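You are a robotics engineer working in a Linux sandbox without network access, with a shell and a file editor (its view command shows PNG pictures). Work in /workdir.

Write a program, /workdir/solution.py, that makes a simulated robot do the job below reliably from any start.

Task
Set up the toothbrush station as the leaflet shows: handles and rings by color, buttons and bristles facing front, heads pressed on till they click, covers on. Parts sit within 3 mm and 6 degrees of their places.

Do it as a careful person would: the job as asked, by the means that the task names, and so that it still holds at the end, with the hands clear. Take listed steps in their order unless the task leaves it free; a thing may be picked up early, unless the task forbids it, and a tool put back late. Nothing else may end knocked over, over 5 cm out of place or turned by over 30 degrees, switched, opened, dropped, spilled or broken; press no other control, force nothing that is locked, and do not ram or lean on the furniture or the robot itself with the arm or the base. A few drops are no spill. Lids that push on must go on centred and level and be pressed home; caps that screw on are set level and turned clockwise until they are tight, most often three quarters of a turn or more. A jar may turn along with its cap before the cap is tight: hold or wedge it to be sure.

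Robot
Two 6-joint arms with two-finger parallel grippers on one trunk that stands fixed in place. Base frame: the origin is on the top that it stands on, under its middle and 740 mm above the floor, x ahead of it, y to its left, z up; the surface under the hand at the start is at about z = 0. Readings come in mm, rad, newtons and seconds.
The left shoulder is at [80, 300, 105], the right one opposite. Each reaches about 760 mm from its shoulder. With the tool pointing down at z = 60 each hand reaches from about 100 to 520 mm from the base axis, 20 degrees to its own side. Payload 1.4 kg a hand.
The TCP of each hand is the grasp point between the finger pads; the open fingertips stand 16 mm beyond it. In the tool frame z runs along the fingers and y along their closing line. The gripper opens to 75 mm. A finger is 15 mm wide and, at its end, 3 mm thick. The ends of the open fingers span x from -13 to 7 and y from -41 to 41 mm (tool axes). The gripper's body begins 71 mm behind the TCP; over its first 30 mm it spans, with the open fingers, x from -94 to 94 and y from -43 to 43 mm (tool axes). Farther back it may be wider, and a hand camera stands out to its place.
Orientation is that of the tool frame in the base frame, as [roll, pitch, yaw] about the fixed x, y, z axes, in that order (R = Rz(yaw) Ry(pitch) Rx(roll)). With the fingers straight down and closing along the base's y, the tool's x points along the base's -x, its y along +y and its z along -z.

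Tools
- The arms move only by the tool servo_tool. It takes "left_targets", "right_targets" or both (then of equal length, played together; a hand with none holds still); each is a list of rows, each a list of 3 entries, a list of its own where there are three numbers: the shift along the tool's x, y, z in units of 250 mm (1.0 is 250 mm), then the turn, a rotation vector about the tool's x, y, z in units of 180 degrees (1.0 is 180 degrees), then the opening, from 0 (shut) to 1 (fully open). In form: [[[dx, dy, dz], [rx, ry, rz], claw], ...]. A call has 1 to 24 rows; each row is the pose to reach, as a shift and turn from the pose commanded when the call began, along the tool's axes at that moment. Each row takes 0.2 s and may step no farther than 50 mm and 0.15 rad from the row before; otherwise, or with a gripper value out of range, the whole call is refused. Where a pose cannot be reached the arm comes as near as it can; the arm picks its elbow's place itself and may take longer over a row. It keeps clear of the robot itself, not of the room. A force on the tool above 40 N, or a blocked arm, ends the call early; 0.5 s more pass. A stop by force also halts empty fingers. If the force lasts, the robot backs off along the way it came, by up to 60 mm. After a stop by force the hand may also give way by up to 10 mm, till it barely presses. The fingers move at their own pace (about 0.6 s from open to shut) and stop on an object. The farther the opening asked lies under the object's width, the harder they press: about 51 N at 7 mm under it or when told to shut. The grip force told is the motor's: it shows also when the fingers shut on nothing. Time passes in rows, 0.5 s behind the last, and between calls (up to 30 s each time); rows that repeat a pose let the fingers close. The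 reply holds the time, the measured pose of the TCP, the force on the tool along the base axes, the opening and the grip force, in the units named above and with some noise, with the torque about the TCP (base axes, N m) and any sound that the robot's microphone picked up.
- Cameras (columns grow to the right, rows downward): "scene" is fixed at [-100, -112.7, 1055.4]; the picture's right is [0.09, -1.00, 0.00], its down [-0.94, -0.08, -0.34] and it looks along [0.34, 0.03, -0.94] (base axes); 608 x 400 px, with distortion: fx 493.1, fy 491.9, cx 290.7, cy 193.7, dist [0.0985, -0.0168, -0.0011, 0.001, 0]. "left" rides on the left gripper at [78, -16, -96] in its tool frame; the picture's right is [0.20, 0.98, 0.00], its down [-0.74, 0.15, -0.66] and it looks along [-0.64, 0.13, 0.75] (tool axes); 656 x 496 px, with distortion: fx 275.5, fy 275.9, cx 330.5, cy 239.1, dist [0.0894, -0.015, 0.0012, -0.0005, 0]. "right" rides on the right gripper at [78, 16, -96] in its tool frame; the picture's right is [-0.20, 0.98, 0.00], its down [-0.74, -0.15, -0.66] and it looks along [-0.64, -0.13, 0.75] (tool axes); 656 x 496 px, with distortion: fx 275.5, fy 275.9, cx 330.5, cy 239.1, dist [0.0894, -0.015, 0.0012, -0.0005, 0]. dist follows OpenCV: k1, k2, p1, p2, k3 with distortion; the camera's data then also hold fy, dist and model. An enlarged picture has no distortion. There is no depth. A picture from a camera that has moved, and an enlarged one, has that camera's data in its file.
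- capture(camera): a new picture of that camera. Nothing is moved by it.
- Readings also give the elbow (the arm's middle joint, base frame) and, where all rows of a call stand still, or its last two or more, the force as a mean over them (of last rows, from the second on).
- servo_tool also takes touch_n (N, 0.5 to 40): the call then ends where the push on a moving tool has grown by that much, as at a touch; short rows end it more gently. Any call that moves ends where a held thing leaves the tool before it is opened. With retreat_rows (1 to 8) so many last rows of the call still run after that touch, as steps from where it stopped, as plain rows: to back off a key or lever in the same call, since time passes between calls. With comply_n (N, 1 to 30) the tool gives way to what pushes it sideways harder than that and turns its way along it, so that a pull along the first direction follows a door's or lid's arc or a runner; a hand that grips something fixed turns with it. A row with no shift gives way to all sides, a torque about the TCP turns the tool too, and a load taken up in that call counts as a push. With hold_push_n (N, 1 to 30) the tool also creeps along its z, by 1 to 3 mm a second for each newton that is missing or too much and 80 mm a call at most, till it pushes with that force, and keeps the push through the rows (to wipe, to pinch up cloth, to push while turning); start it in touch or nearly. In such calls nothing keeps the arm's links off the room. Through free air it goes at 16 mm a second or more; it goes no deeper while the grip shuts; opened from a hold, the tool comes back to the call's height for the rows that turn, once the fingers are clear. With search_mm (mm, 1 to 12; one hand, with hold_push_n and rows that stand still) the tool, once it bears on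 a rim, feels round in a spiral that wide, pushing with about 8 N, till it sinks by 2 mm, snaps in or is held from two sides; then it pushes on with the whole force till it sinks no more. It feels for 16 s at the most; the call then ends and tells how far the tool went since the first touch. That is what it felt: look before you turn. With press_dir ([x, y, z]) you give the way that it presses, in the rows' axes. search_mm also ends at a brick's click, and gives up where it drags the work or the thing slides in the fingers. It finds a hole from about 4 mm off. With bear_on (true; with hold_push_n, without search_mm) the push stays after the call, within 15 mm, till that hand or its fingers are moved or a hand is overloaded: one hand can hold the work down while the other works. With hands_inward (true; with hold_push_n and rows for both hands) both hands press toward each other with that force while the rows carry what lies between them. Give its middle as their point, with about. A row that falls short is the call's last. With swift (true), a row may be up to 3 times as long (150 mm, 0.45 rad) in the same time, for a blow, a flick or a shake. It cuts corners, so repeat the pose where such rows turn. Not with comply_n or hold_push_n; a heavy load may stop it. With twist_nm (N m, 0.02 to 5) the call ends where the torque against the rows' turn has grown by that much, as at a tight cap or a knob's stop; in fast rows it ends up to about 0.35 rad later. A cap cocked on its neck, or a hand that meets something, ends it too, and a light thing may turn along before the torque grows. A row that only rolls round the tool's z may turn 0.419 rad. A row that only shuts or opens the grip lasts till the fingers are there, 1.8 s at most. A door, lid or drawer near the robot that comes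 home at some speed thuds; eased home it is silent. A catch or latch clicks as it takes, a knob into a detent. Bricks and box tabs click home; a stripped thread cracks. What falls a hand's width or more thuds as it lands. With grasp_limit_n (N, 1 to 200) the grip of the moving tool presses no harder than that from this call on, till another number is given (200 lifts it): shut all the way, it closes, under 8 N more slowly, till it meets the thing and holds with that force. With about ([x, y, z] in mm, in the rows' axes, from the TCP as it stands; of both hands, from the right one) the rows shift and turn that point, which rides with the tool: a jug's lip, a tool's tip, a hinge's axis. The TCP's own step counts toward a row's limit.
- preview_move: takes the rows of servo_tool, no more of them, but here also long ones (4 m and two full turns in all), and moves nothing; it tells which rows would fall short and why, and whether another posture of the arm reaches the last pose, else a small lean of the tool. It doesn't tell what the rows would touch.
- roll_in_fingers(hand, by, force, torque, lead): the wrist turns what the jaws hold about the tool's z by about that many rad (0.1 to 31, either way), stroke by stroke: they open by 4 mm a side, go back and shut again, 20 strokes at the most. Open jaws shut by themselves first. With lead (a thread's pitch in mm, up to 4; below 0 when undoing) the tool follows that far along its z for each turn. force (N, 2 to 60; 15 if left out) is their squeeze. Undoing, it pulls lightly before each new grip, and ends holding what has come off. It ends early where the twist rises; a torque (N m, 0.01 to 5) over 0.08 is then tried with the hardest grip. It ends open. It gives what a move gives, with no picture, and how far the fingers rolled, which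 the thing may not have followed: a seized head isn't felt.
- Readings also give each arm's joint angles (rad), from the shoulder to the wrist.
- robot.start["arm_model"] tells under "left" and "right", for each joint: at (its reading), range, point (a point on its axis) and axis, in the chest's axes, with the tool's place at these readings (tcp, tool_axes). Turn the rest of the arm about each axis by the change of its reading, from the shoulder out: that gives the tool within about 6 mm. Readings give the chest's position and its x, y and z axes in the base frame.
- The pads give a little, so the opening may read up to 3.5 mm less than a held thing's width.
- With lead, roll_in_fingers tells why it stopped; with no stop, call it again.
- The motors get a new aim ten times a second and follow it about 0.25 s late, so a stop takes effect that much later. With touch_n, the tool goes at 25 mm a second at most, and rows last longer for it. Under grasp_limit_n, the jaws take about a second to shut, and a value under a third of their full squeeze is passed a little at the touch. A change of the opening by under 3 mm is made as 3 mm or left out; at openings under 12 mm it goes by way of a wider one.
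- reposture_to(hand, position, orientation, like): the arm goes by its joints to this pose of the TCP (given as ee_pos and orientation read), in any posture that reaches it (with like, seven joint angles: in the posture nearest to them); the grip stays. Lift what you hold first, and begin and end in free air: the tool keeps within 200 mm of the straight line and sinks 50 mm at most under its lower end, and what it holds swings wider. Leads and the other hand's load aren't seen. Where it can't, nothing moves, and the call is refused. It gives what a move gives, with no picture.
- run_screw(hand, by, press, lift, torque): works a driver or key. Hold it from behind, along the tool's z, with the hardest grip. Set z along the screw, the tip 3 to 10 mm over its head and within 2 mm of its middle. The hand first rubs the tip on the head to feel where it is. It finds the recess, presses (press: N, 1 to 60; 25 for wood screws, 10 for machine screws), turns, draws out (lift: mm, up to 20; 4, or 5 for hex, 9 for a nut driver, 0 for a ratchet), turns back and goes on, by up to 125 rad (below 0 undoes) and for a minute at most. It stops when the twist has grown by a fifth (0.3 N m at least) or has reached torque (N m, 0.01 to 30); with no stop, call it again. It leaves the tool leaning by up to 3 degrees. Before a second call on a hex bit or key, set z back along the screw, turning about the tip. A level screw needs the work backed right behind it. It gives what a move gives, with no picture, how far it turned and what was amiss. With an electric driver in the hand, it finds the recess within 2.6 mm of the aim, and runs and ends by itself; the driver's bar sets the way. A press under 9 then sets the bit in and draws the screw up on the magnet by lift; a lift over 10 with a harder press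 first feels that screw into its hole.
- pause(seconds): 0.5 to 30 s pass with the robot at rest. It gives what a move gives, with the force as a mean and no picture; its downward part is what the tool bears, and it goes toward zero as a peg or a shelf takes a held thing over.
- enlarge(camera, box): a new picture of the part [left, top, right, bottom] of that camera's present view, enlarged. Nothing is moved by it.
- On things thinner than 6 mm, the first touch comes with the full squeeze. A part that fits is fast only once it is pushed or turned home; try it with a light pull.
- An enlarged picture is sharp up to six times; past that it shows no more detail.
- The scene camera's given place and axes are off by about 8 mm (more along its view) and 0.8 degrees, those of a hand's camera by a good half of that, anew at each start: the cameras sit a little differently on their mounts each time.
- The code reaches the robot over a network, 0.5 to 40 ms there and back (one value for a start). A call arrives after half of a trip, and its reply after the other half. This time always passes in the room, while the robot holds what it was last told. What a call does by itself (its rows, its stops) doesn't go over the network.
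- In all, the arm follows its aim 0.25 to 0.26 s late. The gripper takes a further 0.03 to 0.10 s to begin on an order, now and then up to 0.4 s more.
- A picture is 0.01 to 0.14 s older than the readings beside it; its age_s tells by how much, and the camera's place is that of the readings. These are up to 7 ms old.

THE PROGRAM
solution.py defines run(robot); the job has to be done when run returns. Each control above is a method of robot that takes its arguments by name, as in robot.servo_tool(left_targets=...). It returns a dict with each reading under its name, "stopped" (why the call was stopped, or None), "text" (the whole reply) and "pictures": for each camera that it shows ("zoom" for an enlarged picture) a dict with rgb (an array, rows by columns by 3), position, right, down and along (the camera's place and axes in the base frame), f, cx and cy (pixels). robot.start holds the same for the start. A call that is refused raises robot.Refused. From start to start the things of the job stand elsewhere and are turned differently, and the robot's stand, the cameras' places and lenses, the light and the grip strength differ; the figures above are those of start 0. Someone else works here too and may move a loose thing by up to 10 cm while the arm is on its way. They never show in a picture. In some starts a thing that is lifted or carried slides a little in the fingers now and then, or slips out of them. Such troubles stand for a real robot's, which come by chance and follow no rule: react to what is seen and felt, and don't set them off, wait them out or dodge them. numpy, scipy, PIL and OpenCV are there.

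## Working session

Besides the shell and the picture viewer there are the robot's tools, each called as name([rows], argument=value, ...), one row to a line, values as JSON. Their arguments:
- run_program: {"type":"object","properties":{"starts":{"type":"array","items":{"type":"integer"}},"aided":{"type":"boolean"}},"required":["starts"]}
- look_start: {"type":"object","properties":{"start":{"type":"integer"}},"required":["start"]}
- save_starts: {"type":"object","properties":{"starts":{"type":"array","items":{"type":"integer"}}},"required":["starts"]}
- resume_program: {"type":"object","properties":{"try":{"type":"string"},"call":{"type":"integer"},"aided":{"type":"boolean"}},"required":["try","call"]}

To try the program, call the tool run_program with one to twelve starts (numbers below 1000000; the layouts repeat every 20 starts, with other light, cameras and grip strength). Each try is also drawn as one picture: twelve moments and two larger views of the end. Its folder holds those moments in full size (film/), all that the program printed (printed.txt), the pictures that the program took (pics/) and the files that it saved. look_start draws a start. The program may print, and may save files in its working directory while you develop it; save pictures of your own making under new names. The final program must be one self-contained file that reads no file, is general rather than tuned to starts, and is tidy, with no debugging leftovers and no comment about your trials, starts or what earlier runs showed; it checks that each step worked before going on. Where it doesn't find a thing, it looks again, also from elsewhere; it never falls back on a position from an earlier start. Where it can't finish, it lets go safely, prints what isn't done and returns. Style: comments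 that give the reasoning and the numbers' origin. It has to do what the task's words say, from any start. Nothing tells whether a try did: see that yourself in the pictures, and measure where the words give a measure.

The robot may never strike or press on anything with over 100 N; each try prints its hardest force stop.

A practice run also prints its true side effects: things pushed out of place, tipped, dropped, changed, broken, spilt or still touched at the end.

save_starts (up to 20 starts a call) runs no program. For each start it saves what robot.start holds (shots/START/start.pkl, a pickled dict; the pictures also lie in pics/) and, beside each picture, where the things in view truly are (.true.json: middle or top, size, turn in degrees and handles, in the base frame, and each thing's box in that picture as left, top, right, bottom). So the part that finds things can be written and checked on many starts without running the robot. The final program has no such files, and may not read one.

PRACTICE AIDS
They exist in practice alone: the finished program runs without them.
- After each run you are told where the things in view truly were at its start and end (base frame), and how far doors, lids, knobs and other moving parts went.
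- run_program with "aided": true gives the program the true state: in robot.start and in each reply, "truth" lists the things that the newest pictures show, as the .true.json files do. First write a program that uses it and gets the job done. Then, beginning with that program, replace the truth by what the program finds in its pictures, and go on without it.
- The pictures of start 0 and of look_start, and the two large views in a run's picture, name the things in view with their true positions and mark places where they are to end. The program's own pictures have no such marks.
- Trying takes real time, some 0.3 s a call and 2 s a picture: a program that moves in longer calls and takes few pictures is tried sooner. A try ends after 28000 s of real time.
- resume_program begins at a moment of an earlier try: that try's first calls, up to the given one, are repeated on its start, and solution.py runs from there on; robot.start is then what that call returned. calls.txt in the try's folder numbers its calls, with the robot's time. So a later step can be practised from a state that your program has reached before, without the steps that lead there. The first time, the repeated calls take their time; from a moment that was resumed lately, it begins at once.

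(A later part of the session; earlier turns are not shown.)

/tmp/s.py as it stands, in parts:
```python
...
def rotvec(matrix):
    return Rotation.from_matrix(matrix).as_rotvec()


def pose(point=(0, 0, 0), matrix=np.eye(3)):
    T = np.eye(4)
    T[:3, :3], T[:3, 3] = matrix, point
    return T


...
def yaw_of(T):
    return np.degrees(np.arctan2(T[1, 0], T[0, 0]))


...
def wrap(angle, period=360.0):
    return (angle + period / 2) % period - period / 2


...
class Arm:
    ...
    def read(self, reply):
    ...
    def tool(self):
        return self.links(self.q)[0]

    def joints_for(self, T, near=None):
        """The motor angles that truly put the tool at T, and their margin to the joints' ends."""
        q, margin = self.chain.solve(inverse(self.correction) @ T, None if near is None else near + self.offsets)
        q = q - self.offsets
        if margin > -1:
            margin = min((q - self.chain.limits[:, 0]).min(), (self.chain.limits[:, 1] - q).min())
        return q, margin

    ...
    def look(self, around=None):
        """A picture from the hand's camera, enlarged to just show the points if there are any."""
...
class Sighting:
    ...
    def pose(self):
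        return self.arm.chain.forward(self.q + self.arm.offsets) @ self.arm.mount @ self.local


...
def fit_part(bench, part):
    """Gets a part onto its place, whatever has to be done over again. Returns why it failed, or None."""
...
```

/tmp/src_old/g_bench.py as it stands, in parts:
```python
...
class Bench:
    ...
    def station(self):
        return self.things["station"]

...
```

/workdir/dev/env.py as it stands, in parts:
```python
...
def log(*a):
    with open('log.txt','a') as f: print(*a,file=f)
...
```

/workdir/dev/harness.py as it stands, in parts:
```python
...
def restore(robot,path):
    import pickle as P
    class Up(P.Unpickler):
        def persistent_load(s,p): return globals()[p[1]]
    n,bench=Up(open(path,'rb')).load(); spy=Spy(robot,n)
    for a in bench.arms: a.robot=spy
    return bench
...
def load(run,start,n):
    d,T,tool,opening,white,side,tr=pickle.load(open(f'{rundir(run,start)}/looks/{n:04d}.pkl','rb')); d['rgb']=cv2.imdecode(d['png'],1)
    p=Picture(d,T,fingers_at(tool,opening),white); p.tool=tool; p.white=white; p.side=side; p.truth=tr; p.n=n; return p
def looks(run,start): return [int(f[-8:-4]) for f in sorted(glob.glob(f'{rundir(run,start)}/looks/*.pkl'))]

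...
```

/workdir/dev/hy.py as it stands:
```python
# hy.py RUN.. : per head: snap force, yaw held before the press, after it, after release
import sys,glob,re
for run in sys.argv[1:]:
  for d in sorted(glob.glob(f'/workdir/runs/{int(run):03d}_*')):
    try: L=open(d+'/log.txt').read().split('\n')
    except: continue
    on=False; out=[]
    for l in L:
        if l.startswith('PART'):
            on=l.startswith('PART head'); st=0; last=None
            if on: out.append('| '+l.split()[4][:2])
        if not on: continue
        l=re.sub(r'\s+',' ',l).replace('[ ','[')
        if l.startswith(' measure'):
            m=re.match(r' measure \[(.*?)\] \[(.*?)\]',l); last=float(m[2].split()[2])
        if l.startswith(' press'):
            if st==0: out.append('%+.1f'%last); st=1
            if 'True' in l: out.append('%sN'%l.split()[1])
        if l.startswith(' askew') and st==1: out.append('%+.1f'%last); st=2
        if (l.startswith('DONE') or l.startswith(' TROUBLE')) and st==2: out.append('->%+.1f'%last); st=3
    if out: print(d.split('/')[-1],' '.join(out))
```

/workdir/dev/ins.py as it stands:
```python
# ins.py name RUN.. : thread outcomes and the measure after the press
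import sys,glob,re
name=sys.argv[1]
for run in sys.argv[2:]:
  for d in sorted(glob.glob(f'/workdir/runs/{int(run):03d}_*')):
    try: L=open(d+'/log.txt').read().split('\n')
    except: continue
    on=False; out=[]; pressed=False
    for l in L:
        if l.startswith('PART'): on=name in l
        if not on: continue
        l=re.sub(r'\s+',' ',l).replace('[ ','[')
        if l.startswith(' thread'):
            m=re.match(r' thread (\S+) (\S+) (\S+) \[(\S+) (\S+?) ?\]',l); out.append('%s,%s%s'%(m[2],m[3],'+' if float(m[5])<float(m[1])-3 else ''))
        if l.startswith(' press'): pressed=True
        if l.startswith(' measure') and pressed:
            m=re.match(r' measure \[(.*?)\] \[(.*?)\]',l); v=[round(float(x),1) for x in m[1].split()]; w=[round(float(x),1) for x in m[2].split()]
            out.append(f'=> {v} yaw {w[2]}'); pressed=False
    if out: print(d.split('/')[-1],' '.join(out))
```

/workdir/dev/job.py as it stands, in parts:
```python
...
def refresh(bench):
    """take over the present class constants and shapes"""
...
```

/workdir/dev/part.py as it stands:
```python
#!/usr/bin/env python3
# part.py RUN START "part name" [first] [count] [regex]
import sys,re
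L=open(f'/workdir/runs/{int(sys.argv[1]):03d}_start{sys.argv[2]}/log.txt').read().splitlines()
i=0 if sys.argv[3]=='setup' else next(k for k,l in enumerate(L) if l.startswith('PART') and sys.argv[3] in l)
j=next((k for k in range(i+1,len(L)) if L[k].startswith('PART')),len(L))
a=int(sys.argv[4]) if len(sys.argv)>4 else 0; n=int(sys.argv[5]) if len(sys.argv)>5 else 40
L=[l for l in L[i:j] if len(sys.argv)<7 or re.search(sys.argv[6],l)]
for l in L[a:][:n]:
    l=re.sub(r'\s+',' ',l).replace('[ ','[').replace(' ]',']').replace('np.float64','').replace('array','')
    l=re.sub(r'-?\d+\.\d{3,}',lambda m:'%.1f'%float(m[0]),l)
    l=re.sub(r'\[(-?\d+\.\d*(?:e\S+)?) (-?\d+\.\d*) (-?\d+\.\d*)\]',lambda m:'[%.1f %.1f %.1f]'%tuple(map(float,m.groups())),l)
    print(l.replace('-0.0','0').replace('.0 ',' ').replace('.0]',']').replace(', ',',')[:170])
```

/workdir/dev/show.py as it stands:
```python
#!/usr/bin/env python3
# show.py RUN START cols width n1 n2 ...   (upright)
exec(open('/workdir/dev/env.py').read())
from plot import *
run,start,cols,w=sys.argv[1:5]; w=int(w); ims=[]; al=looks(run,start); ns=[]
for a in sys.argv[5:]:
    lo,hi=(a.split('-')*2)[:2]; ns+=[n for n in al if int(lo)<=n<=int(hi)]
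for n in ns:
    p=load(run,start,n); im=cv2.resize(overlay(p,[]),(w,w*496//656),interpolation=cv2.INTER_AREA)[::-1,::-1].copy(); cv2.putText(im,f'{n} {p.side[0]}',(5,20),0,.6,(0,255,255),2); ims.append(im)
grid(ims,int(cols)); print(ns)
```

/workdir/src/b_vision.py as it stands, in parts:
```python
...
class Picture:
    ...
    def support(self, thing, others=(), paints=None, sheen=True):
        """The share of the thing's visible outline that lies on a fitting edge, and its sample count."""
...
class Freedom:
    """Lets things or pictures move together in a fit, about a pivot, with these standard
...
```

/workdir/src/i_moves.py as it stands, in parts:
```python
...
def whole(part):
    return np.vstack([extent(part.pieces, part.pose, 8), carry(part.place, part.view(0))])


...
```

View /workdir/v/a.png

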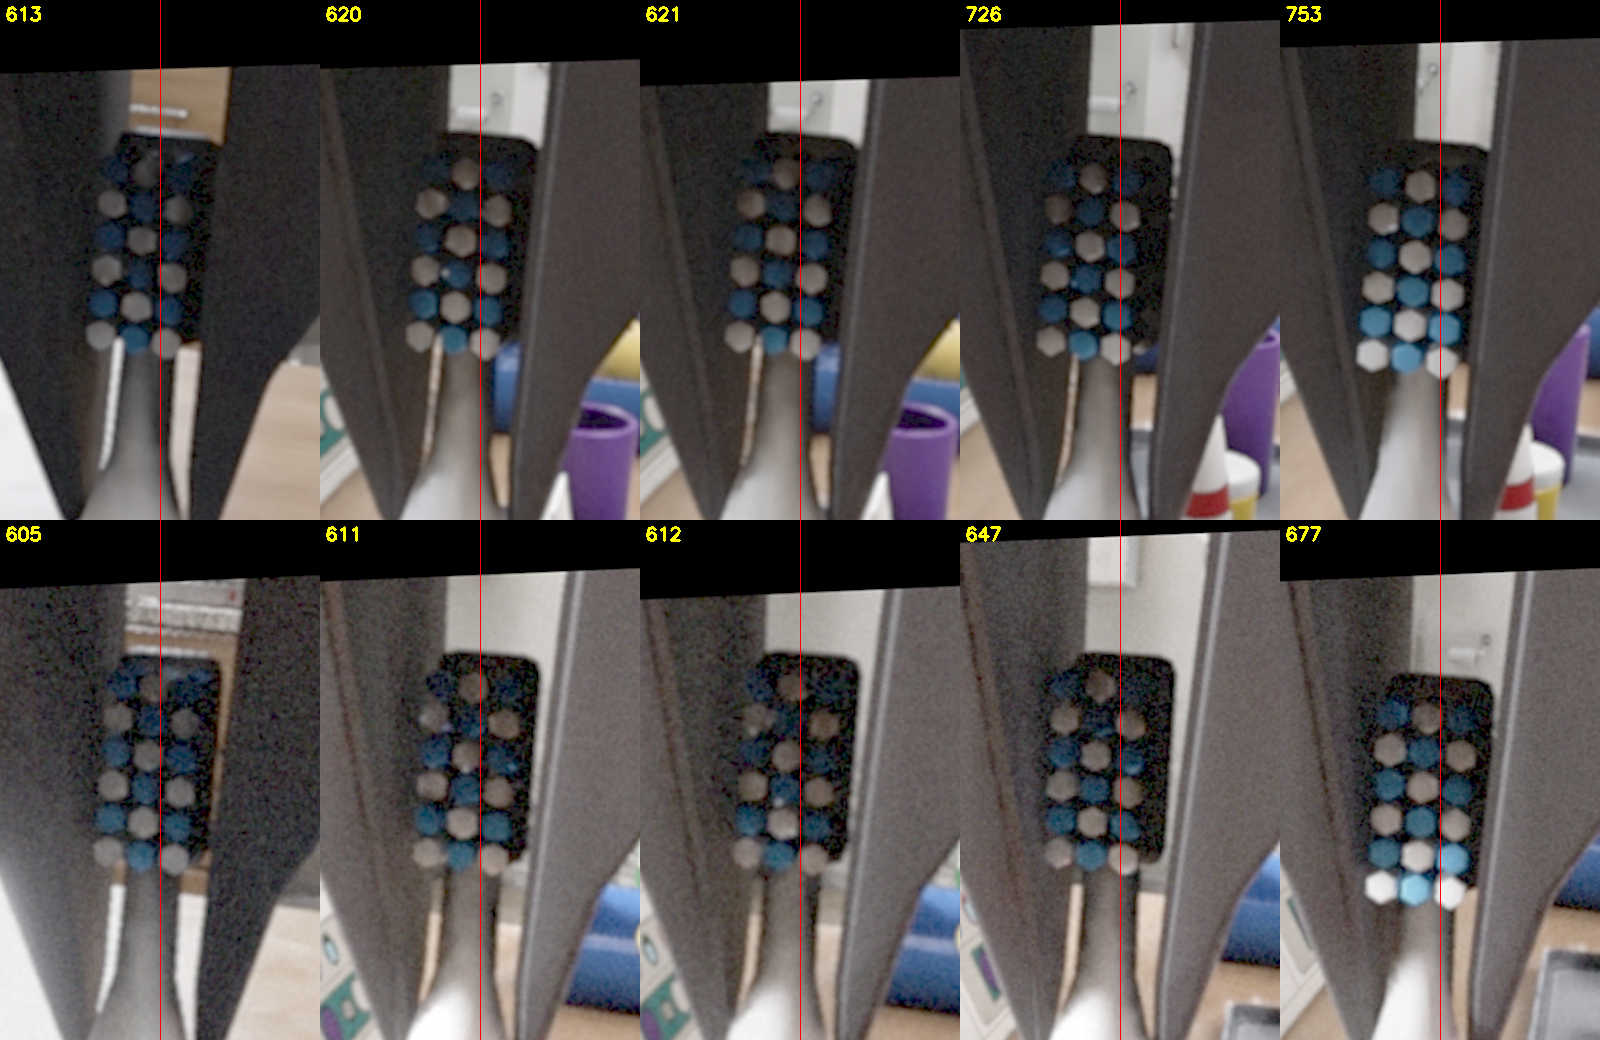

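```bash
cd /workdir; for s in 46 55 58 59 70 74 76 88 91 93; do for c in blue orange; do echo -n "$s $c "; python3 dev/part.py 37 $s "head of the $c" 0 400 "press" | head -7 | sed -E 's/ press ([0-9]+) (\[[^]]*\]) \[[^ ]* [^ ]* ([^]]*)\].*(True|False)/\1N \2 \3 \4;/' | tr -d '\n' | sed -E 's/ False//g; s/True.*/*/'; echo; done; done
```

```text
46 blue 8N [1.6 -2.1 4.9] 6.6;8N [0.2 -0.8 3.4] 12.4;14N [1.1 -2.1 1.3] 15.7;19N [2.5 -3.5 -1] 19;24N [4 -5.1 -7.5] 22.2 *
46 orange 8N [1.5 -3.4 7.9] 8.3;8N [1 -1.6 4.6] 10.2;8N [0.9 -1.3 4.1] 11.3;14N [1.4 -3.1 1.7] 15;19N [2.2 -5.5 -5.4] 16.9 *
55 blue 8N [0.4 -1.9 9.2] 9.6;8N [0 -1.4 3.9] 10.9;8N [-0.3 -1 3.5] 11.1;14N [-0.5 -2 1.4] 15.9;19N [1.1 -4.9 -2.9] 20.4;24N [0.1 -1.4 -1.2] 4.6 *
55 orange 8N [0.3 -4.5 5.2] 7.5;8N [-0.8 -0.2 3.7] 10.5;14N [-0.6 -2.3 0.7] 16.5;19N [-0.3 -6.7 -5.8] 19.7 *
58 blue 8N [1.3 -2 9.1] 7.7;8N [2.6 -2.6 4.4] 7.8;8N [0.7 -0.6 3.3] 10.7;14N [2 -2 0.8] 15.2;19N [4.1 -4.2 -5.2] 19.1 *
58 orange 8N [1.3 -3 10.3] 6;8N [1.4 -3.1 9.2] 8.3;14N [2.6 -7.4 2.5] 11.5;14N [1.3 -2.8 1] 16.1;19N [2.4 -5.4 -2.8] 19.7;24N [3.6 -7.8 -9.9] 21.2 *
59 blue 8N [1.3 -3.2 5.8] 6.9;8N [-0.4 -1.3 3.8] 11;14N [0 -2.9 1.3] 13.9;19N [1.4 -5 -2.5] 18.5;24N [2.4 -6.9 -7.6] 20.3 *
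59 orange 8N [-0.1 -4.1 5.1] 7.7;8N [-0.8 -1.2 3.5] 10.4;14N [-1.4 -3 0.8] 14.3;19N [-1.1 -6.6 -4.7] 17.6 *
70 blue 8N [-0.3 -2.6 10.8] 7.7;8N [0 -3 6.1] 8.2;8N [-1.4 -1.2 4] 11.6;8N [-1.5 -1.1 4] 12;14N [-1.9 -2.4 1.9] 16.1;19N [-0.7 -5.6 -4.2] 18.3 *
70 orange 8N [-1.6 -2.4 9.7] 7.8;8N [-1.4 -4 5] 8.6;8N [-2.1 -0.8 4.2] 11;14N [-2.6 -2.8 1.8] 15.3;19N [-3.6 -5.7 -2.6] 20.2;24N [-4.2 -8 -10.2] 21.3 *
74 blue 8N [1.2 -1.1 9.5] 8.6;8N [2.5 -2.5 4.4] 8.6;8N [1.2 -1.1 3.4] 11.5;14N [1.4 -1.7 0.7] 16.2;19N [3 -4.6 -4.5] 17.2 *
74 orange 8N [0.1 -2.8 10.5] 5.8;8N [0.2 -3.8 9.2] 8;14N [1 -7.9 2.9] 10.4;14N [-0.1 -2.6 1.4] 14.1;19N [1.1 -5.8 -4.3] 16.3 *
76 blue 8N [0.2 -1 9.8] 6.8;8N [0.5 -1.4 4.2] 10.6;8N [-0.1 -0.9 3.8] 12;14N [0 -2 1.3] 15.8;19N [2 -4.9 -4.2] 17.1 *
76 orange 8N [0.6 -2.4 9.6] 6.4;8N [1.2 -4.9 5.1] 6.9;8N [0.4 -1.8 4] 9.4;14N [0.4 -3 0.8] 14.5;19N [1.1 -5.9 -4.4] 17 *
88 blue 8N [0.2 -1.4 4.8] 8.4;8N [-0.2 -0.8 3.4] 12.4;14N [-0.2 -1.8 0.9] 15.3;19N [1.8 -4.8 -5.2] 19.1 *
88 orange 8N [0.3 -3 7.8] 6;8N [0 -1.8 4.6] 9.6;8N [-0.3 -0.3 4] 11.5;14N [0.2 -2.7 1.1] 14.4;19N [0.5 -5.5 -4.6] 16.9 *
91 blue 8N [-0.6 0.1 10.2] 6;8N [0.8 -2.2 5.9] 6.9;8N [-0.1 -1.1 3.9] 11.2;14N [0.4 -2.4 1.8] 15.8;19N [2.5 -5.5 -5.5] 19.8 *
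91 orange 8N [0 -2.5 10.2] 7.6;8N [0.2 -2.9 6.3] 8.1;8N [-0.2 -1.4 4.5] 9.9;14N [-0.2 -2.3 1.6] 16.4;19N [0.3 -4.9 -4.5] 19;24N [0.2 -6.9 -10.2] 22 *
93 blue 8N [0.3 -1.5 10.3] 7.9;8N [2.3 -3.1 5.6] 7.2;8N [-0.5 -0.9 4.6] 11.3;14N [0.5 -2.2 2.8] 15.2;19N [2.4 -4 -2.6] 17.2 *
93 orange 8N [-0.7 -2.3 11.3] 7.1;8N [0.1 -4.7 6.2] 6.7;8N [-0.8 -0.7 5.1] 9.6;14N [-1.3 -2.2 1.8] 14.3;19N [-1.9 -4.3 -3.8] 17.1;24N [-2.4 -6.6 -7.2] 21.8 *
```

```bash
cd /workdir; python3 dev/part.py 37 74 "cover of the blue" 0 400 | cut -c1-170 | head -40; python3 dev/part.py 37 74 "head of the pink" 0 400 "round|watch" | cut -c1-170; cat dev/env.py | head -60
```

```text
PART cover of the blue brush
 plan 3.18 ((90.0),(38.0)) ((-91.0),(38.1))
 round 4 of 4 [-2.5 0 2.8] [0 0.1 -0.1] [] 0.6 933
 examine cover of the blue brush [225.5 152.7 3.5] -90 0.4 moved [-1.4 0.1 0.9] [-0.4 -0.1 1.7] 0.96 False 934
 examine cover of the blue brush [225.1 153.1 3.3] -90.5 0.5 moved [-0.4 0.4 -0.2] [-0.1 0.1 -0.5] 1 False 937
 gripped 19.1 [-0.2 -0.2 -0.3] ((-0.2),(38.4)) 38
 examine cover of the blue brush [225 153.2 47.2] -90.6 1.4 moved [-0.6 0.4 0.5] [-0.3 -0.1 0] 0.97 False 942
 post ((2.0),([247.3 ,-154.8 ,279.54]),((44.3),(44.0)))
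 round 2 of 2 [-6 -1.2 1.6] [0 0.3 -0.4] [] 0 944
 watch [0.8 -0.1 -2.3] 0.98 945
 round 3 of 3 [-3.1 -1.9 -0.9] [0.2 0.2 0.5] [] 0 947
 examine cover of the blue brush [310.3 -61.5 224.1] 179.2 0.3 moved [0 0.8 0.1] [0.4 0.1 -0.5] 0.95 False 948
 measure [1.6 -0.5 52.4] [-0.6 -0.4 0] moved [-0.5 0.2 0.4] [-0.8 0.6 0.4] [-1.4 0.2 -0.2] [0 0 0] [[0.9,0.95],[0.86,0.9]] 949
 measure [2.5 -2.7 26.6] [-0.2 -0.3 -1.1] moved [-0.1 0 0.1] [0.2 0.2 -0.6] [-0.4 0.1 -0.3] [0 0 0] [[0.97,0.89],[0.86,0.9]] 955
 measure [-0.4 0.4 33.7] [0.6 0.4 -0.7] moved [-0.1 0 0.2] [-0.1 0.5 0.2] [-0.2 0.1 0.2] [0 0 0] [[0.99,0.99],[0.88,0.87]] 960
 measure [1 -1.1 26] [-0.2 -0.4 -0.9] moved [0 0 0] [0 0 0] [-0.1 0.2 -0.3] [0 0 0] [[0.96,0.94],[0.89,0.87]] 965
 measure [0.2 -0.3 28.1] [0 -0.1 -1.1] moved [0 0 0.1] [0 -0.1 0] [0 0.1 0] [0 0 0] [[0.96,0.94],[0.89,0.85]] 970
 measure [-0.4 -0.3 29.9] [0.1 -0.2 -0.2] moved [0 0 0.1] [0.3 0.1 0.3] [0 0 -0.1] [0 0 0] [[0.97,1],[0.89,0.86]] 975
 thread 26.5 0 0 [1.9 20.7] [0.7 -1.6 1.2]
 press 6 [-3.1 0.7 0] [1.5 -1.2 8.1] 19.1 False
 measure [-1.9 1 4.1] [0.9 1 -0.1] moved [0.2 0 -0.4] [-1 -0.4 0.4] [-0.2 1.1 0.3] [0 0 0] [[0.89,0.93],[0.35,0.62]] 981
 measure [-1.3 0.8 3.5] [1.5 1 -0.1] moved [0.5 -0.1 -0.6] [-2.1 -1.7 -0.2] [0.3 1.5 -1.3] [0 0 0] [[0.9,0.9],[0.78,0.9]] 981
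 measure [-2.2 -0.7 30.3] [0.1 0.5 2.3] moved [0.3 -0.1 0] [1.9 0.5 -0.8] [0.2 -0.4 -0.3] [-0.1 0 0] [[0.93,0.99],[0.39,0.14]] 987
 measure [-3.5 2.4 31.5] [-0.7 -0.7 0.4] moved [-0.2 0.1 0.3] [1.3 1.3 0.3] [-0.8 -1.2 1.5] [0 0 0] [[0.99,0.99],[0.89,0.87]] 987
 measure [-0.5 1 29.6] [0.2 -0.2 0.1] moved [-0.1 0 0.3] [-0.2 0.2 -0.2] [0.1 0.1 -0.2] [0 0 0] [[0.96,1],[0.9,0.86]] 992
 measure [0.9 -1.4 34.5] [0.6 0.4 -0.2] moved [-0.1 0 0.1] [0.1 0.5 0.4] [-0.1 0 0.2] [0 0 0] [[0.97,1],[0.91,0.88]] 997
 measure [-0.6 0.7 27.1] [-0.1 -0.4 -0.2] moved [0.1 0 0.2] [-0.1 0 -0.4] [0 0.2 -0.2] [0 0 0] [[0.97,0.91],[0.89,0.88]] 1002
 measure [0.3 -0.5 33.6] [0.5 0.1 0] moved [-0.2 0 0] [0.2 0.2 0.3] [-0.1 0 0.3] [0 0 0] [[1.0,0.99],[0.92,0.88]] 1007
 thread 26.5 0 0 [1.4 17.1] [0.5 -1 -0.3]
 press 6 [1.6 -2 -0.7] [-0.9 0.2 4.8] 18.7 False
 measure [0.8 -0.9 1.1] [0.2 0.2 0.1] moved [0.2 -0.1 -0.4] [-0.5 -0.9 0] [0 0.6 -0.5] [0 0 0] [[0.91,0.94],[0.73,0.91]] 1013
 askew -0.7
 measure [1.1 -0.8 0.7] [0.3 -0.4 1.1] moved [-0.4 0.1 -0.6] [0.1 -1.7 -0.3] [-0.4 -0.1 0.2] [0 0 0] [[0.9,1],[0.81,0.89]] 1018
DONE cover of the blue brush None
 TRUTH [('station',222,-23,18,-177,0),('handle',320,-57,82,-172,0),('ring',320,-57,129,-127,0),('cover',318,-52,188,-178,0)]
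CHECKPOINT p12 call 1019 clock None {'servo_tool': (553,2265),'capture': (84,153),'enlarge': (382,573)} cpu 181
 round 2 of 2 [2.8 -1.9 3.5] [-0.4 0.1 0.2] [] 0.9 763
 round 2 of 3 [3.5 -1.5 1.4] [0 -0.1 -0.1] [] 1.2 766
 round 4 of 4 [-0.5 -0.7 1.5] [-0.2 0.1 0.2] [] 0.9 769
 round 2 of 2 [0.8 -3.2 3.8] [-0.1 0 -0.1] [] 0.3 776
 round 8 of 8 [-3.9 -1.6 1.1] [-0.6 0.1 0.6] [] 1.3 787
 watch [1.1 1.6 -1] 0.96 788
 round 7 of 8 [-2.9 -1.3 -1] [1.1 -0.2 0.2] [] 0 790
# loads the sources into the caller's globals:  exec(open('/workdir/dev/env.py').read())
import sys,time,pickle,glob,os
sys.path.insert(0,'/workdir/dev')
for _f in sorted(glob.glob('/workdir/src/*.py')): exec(compile(open(_f).read(),_f,'exec'))
np.set_printoptions(precision=2,suppress=True,linewidth=200)
def log(*a):
    with open('log.txt','a') as f: print(*a,file=f)
def truth(reply,name):
    return [t for t in reply['truth'] if name in t['name']]
def draw(pic,things,scale=1.0,color=(0,255,255),im=None):
    if im is None: im=(np.clip(pic.levels[0][...,::-1],0,1)*255).astype(np.uint8).copy()
    for t in things:
        for p in t.pieces:
            X,_=pic.outline(t,p,things)
            if len(X):
                for u in pic.project(X): cv2.circle(im,(int(u[0]*8),int(u[1]*8)),8,color,-1,16,3)
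    return im if scale==1 else cv2.resize(im,None,fx=scale,fy=scale,interpolation=cv2.INTER_AREA)
exec(open('/workdir/dev/harness.py').read())
def overlay(pic,things,others=(),reach=1.0):
    im=(np.clip(pic.levels[0][...,::-1],0,1)**0.7*255).astype(np.uint8).copy()
    for t in things:
        for p in t.pieces:
            if not p.paint: continue
            X,N=pic.outline(t,p,list(things)+list(others))
            if len(X):
                f,w=pic.edges(X,N,p.paint,reach,t.on_top(X))
                for u,v,k in zip(pic.project(X),f,w):
                    good=k>0.5 and np.linalg.norm(u-v)<1+0.3*pic.focal[0]/np.linalg.norm(X[0]-pic.eye)
                    cv2.circle(im,(int(u[0]*8),int(u[1]*8)),10,(0,255,0) if good else (0,255,255) if k>0.5 else (0,0,255),-1,16,3)
    return im
def profile(pic,T,hs,r0,span=4,px=12):
    """rectified picture of the plane through the axis facing the camera (x right, h up)"""
    away=unit((T[:3,3]-pic.eye)-T[:3,2]*((T[:3,3]-pic.eye)@T[:3,2])); side=np.cross(away,T[:3,2])
    xs=np.arange(-r0-span,r0+span,1/px); H=np.arange(hs[1],hs[0],-1/px)
    P=T[:3,3]+xs[None,:,None]*side+H[:,None,None]*T[:3,2]
    im=(np.clip(pic.sample(pic.project(P))[...,::-1],0,1)**0.7*255).astype(np.uint8).copy()
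    for h in range(int(np.ceil(hs[0])),int(hs[1])+1):
        y=int((hs[1]-h)*px); cv2.line(im,(0,y),(10 if h%5 else 22,y),(0,255,255),1)
        if h%5==0: cv2.putText(im,str(h),(24,y+4),0,.4,(0,255,255))
    for x in range(-int(r0+span),int(r0+span)+1):
        u=int((x+r0+span)*px); cv2.line(im,(u,0),(u,8 if x%5 else 18),(0,255,255),1)
    return im
exec(open('/workdir/dev/shape.py').read())
exec(open('/workdir/dev/job.py').read())
```

```bash
cd /workdir; python3 dev/show.py 37 74 2 900 738 790
```

```text
[738, 790]
```

View /workdir/v/a.png

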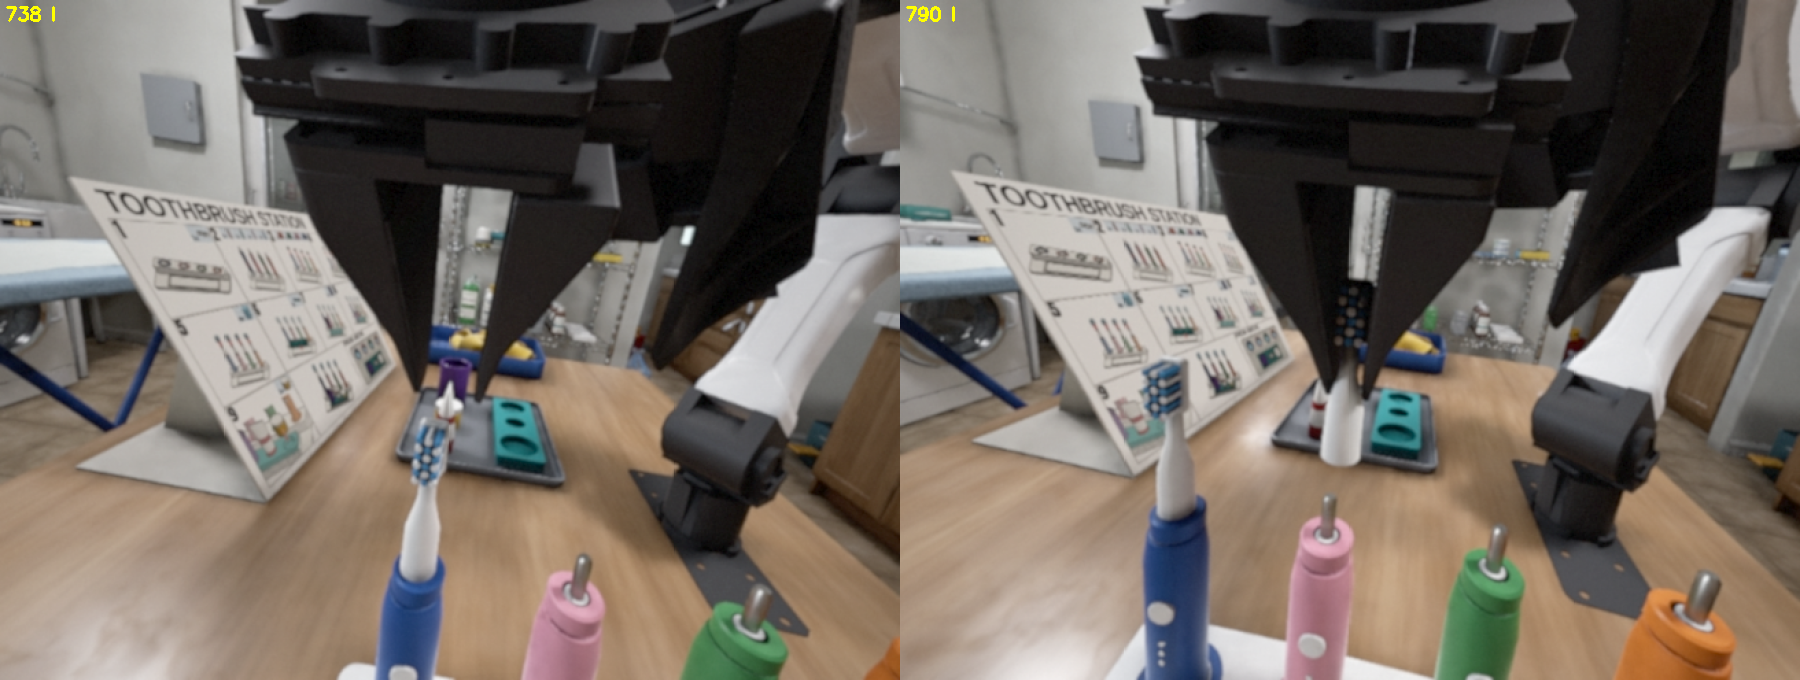

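```bash
cd /workdir; cat > /tmp/d.py <<'E'
exec(open('/workdir/dev/env.py').read())
def ckpt(path): return restore(type("R",(),dict(start={},Refused=None))(),"/workdir/runs/"+path+".ckpt")
import subprocess
for s in (74,91,59,46):
  for c in ('p8','p9'):
    b=ckpt(f'037_start{s}/{c}'); n0=b.left.robot.n
    for n in [n for n in looks(37,s) if n0<n<n0+45]:
        p=load(37,s,n)
        if p.side!='left' or p.focal[0]>300 or p.tool[1,3]>b.station.pose[1,3]: continue
        b=ckpt(f'037_start{s}/{c}')
        things=[t for t in b.things if getattr(t,'seated',False)]+[b.station]
        mid=p.tool[:3,3]
        fit([(p,t) for t in things],[Freedom([p]+p.hand,7,1.5,mid)],(11,8,5,3,2,1),things)
        out=[]
        for t in things[:-1]:
            if t.round: continue
            if p.support(t,things,[t.mark])[1]<8: continue
            fit([(p,t)],[Freedom(t,1,(1,1,10))],(2.5,1.5,1.5,1,.8),things)
            out.append('%s %+.1f (%.2f)'%(t.name.replace('of the ','').replace(' brush',''),wrap(yaw_of(t.pose)-yaw_of(b.station.pose)),p.support(t,things,[t.mark])[0]))
        print(s,n,*out,sep=' | ')
E
python3 /tmp/d.py
```

```text
74 | 790 | blue handle +1.9 (0.92) | pink handle +1.1 (1.00) | head blue -1.5 (0.68)
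74 | 839 | blue handle +3.2 (1.00) | pink handle +2.0 (0.75) | green handle -0.7 (0.92) | head blue -1.3 (0.84) | head pink -1.5 (0.68)
91 | 701 | blue handle +4.9 (1.00) | head blue -3.1 (0.72)
91 | 751 | blue handle +5.3 (1.00) | pink handle -3.0 (0.70) | head blue +0.4 (0.92) | head pink -1.9 (0.72)
59 | 553 | blue handle -0.3 (0.92) | head blue -6.3 (0.86)
59 | 596 | blue handle -0.8 (1.00) | pink handle +0.4 (0.86) | head blue -5.2 (0.88) | head pink -1.6 (0.85)
46 | 494 | blue handle -1.7 (1.00) | head blue -1.2 (0.78)
46 | 548 | blue handle -2.2 (1.00) | head blue +0.3 (0.89) | head pink -1.7 (0.84)
```

```bash
cd /workdir; cat solution.py; grep CHECKPOINT runs/037_start91/log.txt | cut -c1-40 | head -12
cat > solution.py <<'E'
exec(open('/workdir/dev/env.py').read())
_press=Arm.press
def _p(self,goal,force,point):
    _press(self,goal,force,point)
    log('  PRESSED',force,'turn',np.degrees(rotvec(self.tool[:3,:3]@goal[:3,:3].T)),'dq',np.degrees(self.motors-self.joints_for(goal,self.q)[0]),'lead',np.degrees(self.lead),self.reply['left_moment'])
    p=self.look(whole(self.load)); q=self.look(); log('   pics',p.n,q.n)
Arm.press=_p
@guarded
def run(robot):
    bench=restore(robot,'/workdir/runs/037_start91/p7.ckpt'); refresh(bench)
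    fit_part(bench,bench.heads[0]); log('END')
E
```

```text
exec(open('/workdir/dev/env.py').read())
@guarded
def run(robot): full(robot)
CHECKPOINT setup call 107 clock None {'s
CHECKPOINT p0 call 149 clock None {'serv
CHECKPOINT p1 call 196 clock None {'serv
CHECKPOINT p2 call 229 clock None {'serv
CHECKPOINT p3 call 277 clock None {'serv
CHECKPOINT p4 call 386 clock None {'serv
CHECKPOINT p5 call 433 clock None {'serv
CHECKPOINT p6 call 485 clock None {'serv
CHECKPOINT p7 call 587 clock None {'serv
CHECKPOINT p8 call 686 clock None {'serv
CHECKPOINT p9 call 723 clock None {'serv
CHECKPOINT p10 call 780 clock None {'ser
```

resume_program(try="037_start91", call=587, aided=true)

```text
start 91: the program ran to its end; ended at 729 s after 66 calls; force stops 0; side effects: none; picture: runs/038_start91/film.png
truly, at the start (base frame, mm): toothbrush station middle [213.0, -154.0, 18.0], turned -90.0 degrees; drip insert middle [189.0, -454.0, 12.0], turned -87.0 degrees; rinsing tumbler middle [265.0, -531.0, 40.0], turned 21.0 degrees; travel toothpaste middle [281.0, -378.0, 47.0], turned -87.0 degrees; floss pot middle [285.0, -444.0, 21.0], turned -87.0 degrees; blue brush handle middle [353.0, 160.0, 74.0], turned -90.0 degrees; blue name ring middle [231.0, 236.0, 9.0], turned -3.0 degrees; bristle cover middle [175.0, 280.0, 19.0], turned -90.0 degrees; pink brush handle middle [353.0, 280.0, 74.0], turned -90.0 degrees; pink name ring middle [232.0, 100.0, 9.0], turned -90.0 degrees; bristle cover middle [175.0, 220.0, 19.0], turned -90.0 degrees; green brush handle middle [353.0, 100.0, 74.0], turned -90.0 degrees; green name ring middle [234.0, 294.0, 9.0], turned -134.0 degrees; bristle cover middle [175.0, 160.0, 19.0], turned -90.0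 degrees; orange brush handle middle [353.0, 220.0, 74.0], turned -90.0 degrees; orange name ring middle [220.0, 172.0, 9.0], turned 105.0 degrees
truly, at the end (base frame, mm): toothbrush station middle [217.0, -17.0, 18.0], turned -176.0 degrees; drip insert middle [189.0, -454.0, 12.0], turned -87.0 degrees; rinsing tumbler middle [265.0, -531.0, 40.0], turned 21.0 degrees; travel toothpaste middle [281.0, -378.0, 47.0], turned -87.0 degrees; floss pot middle [285.0, -444.0, 21.0], turned -87.0 degrees; blue brush handle middle [315.0, -48.0, 82.0], turned -177.0 degrees; blue name ring middle [315.0, -48.0, 129.0], turned -65.0 degrees; bristle cover middle [176.0, 276.0, 19.0], turned -89.0 degrees; pink brush handle middle [252.0, -52.0, 82.0], turned -177.0 degrees; pink name ring middle [253.0, -52.0, 129.0], turned -122.0 degrees; bristle cover middle [176.0, 216.0, 19.0], turned -90.0 degrees; green brush handle middle [188.0, -57.0, 82.0], turned -176.0 degrees; green name ring middle [189.0, -57.0, 129.0], turned 56.0 degrees; bristle cover middle [177.0, 156.0, 19.0], turned -90.0 degrees; orange brush handle middle [124.0, -61.0, 82.0], turned -178.0 degrees; orange name ring middle [124.0, -61.0, 129.0], turned 97.0 degrees
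```

```bash
cd /workdir; cat runs/038_start91/log.txt | sed -E 's/ +/ /g; s/\[ /[/g' | cut -c1-260 | tail -32
```

```text
 examine head of the blue brush [293.55 142.39 49.31] -90.1 1.5 moved [-0.94 -0. 0.51] [-0.65 -0.5 -0.19] 0.88 False 606
 post (np.float64(2.0), array([249.19, -163.24, 235.51]), (np.float64(47.00180659442063), np.float64(44.0)))
 round 6 of 7 [-5.69 -2. 2.03] [0.03 0.03 0.59] [] 1.6 608
 watch [1.33 0.64 -0.57] 0.97 609
 round 4 of 4 [-2.08 -1.67 2.28] [0.05 0.45 0.01] [] 0 611
 examine head of the blue brush [313.44 -67.12 174.51] -177.5 1.7 moved [-0.03 -0.61 -0.42] [0.88 0.67 0.32] 0.9 False 612
 measure [1.57 3.01 40.86] [-1.07 -1.49 0.61] moved [-0.2 0.1 0.2] [-0.9 -1.1 -0.5] [0.7 0.8 0.6] [0. 0. -0.] [[0.9, 0.81], [0.89, 0.94]] 613
 measure [-0.46 -0.72 21.25] [-0.34 0.49 -0.4 ] moved [0. -0. -0.1] [0.8 0.6 -0.4] [0.7 0.1 1.1] [-0.1 -0. -0. ] [[0.98, 0.93], [0.87, 0.92]] 619
 measure [0.12 -0.72 21.21] [-0.21 0.17 -0.09] moved [0.1 -0. -0.2] [-0. 0.3 -0.3] [0.5 0.1 0.7] [-0. -0. -0.] [[0.97, 0.88], [0.89, 0.9]] 624
 measure [0. 0.08 21.38] [-0.11 0.12 0.12] moved [0.1 -0. -0.1] [0.3 0.1 -0. ] [0.4 0.1 0.5] [-0. -0. -0.] [[0.99, 0.88], [0.88, 0.92]] 628
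 thread 18.2 0 0 [0.1 13.6] [0.3 0.1 0.4]
 PRESSED 8 turn [1.37 0.75 0.05] dq [0.11 0.56 -0.13 1.1 0.45 -0. ] lead [0. 2.42 1.94 4.2 1.59 0.01] [0.04, 0.06, 0.01]
 pics 632 633
 press 8 [2.33 -3.62 5.34] [1.7 -2.4 7.7] 10.1 False
 PRESSED 8 turn [0.39 -0.07 0.07] dq [0.16 0.15 -0.66 0.76 0.43 0. ] lead [0. 2.42 1.95 4.2 1.59 0.01] [0.04, 0.06, -0.02]
 pics 635 636
 press 8 [0.25 -0.94 3.74] [2. -2.1 12. ] 10.1 False
 PRESSED 14 turn [0.65 -0.04 0.15] dq [0.14 0. -0.39 0.85 0.61 0.01] lead [0. 4.24 3.42 7.35 2.78 0.02] [0.02, 0.0, -0.02]
 pics 638 639
 press 14 [0.7 -2.45 1.4 ] [-1.6 -0.7 14.3] 10.1 False
 PRESSED 19 turn [1.5 0.5 0.1] dq [0.18 0.24 -0.1 1.37 0.71 -0.11] lead [0. 5.75 4.64 9.97 3.78 0.02] [0.02, 0.05, -0.03]
 pics 641 642
 press 19 [2.4 -5.36 -4.59] [0.3 -0.4 18.4] 10.1 True
 measure [0.44 -0.12 -0.13] [-0.59 0.01 0.34] moved [0.4 -0. -0.4] [0.7 -0.8 0.2] [0.8 -0.1 1.5] [-0.1 0. -0.1] [[0.89, 0.94], [0.92, 0.9]] 644
 askew 2.1
 measure [0.49 -0.19 -0.14] [-0.38 0.11 -1.48] moved [0.1 0. -0.1] [0.5 0.2 -0. ] [0.3 -0.2 0.1] [-0. 0. -0.] [[0.87, 0.86], [0.92, 0.9]] 647
 askew 0.3
 measure [0.3 -0.15 0.15] [0.71 0.68 -3.07] moved [0.8 -1. -0.2] [-1.1 -0.9 -0. ] [1.4 1.2 -0.1] [-0. 0. 0.] [[0.9, 0.86], [0.93, 0.9]] 652
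DONE head of the blue brush None
 TRUTH [('station', 217, -17, 18, -176, 0), ('handle', 315, -48, 82, -177, 0), ('ring', 315, -48, 129, -65, 0)]
CHECKPOINT p8 call 653 clock None {'servo_tool': (33, 118), 'capture': (9, 11), 'enlarge': (24, 20)} cpu 14
END
```

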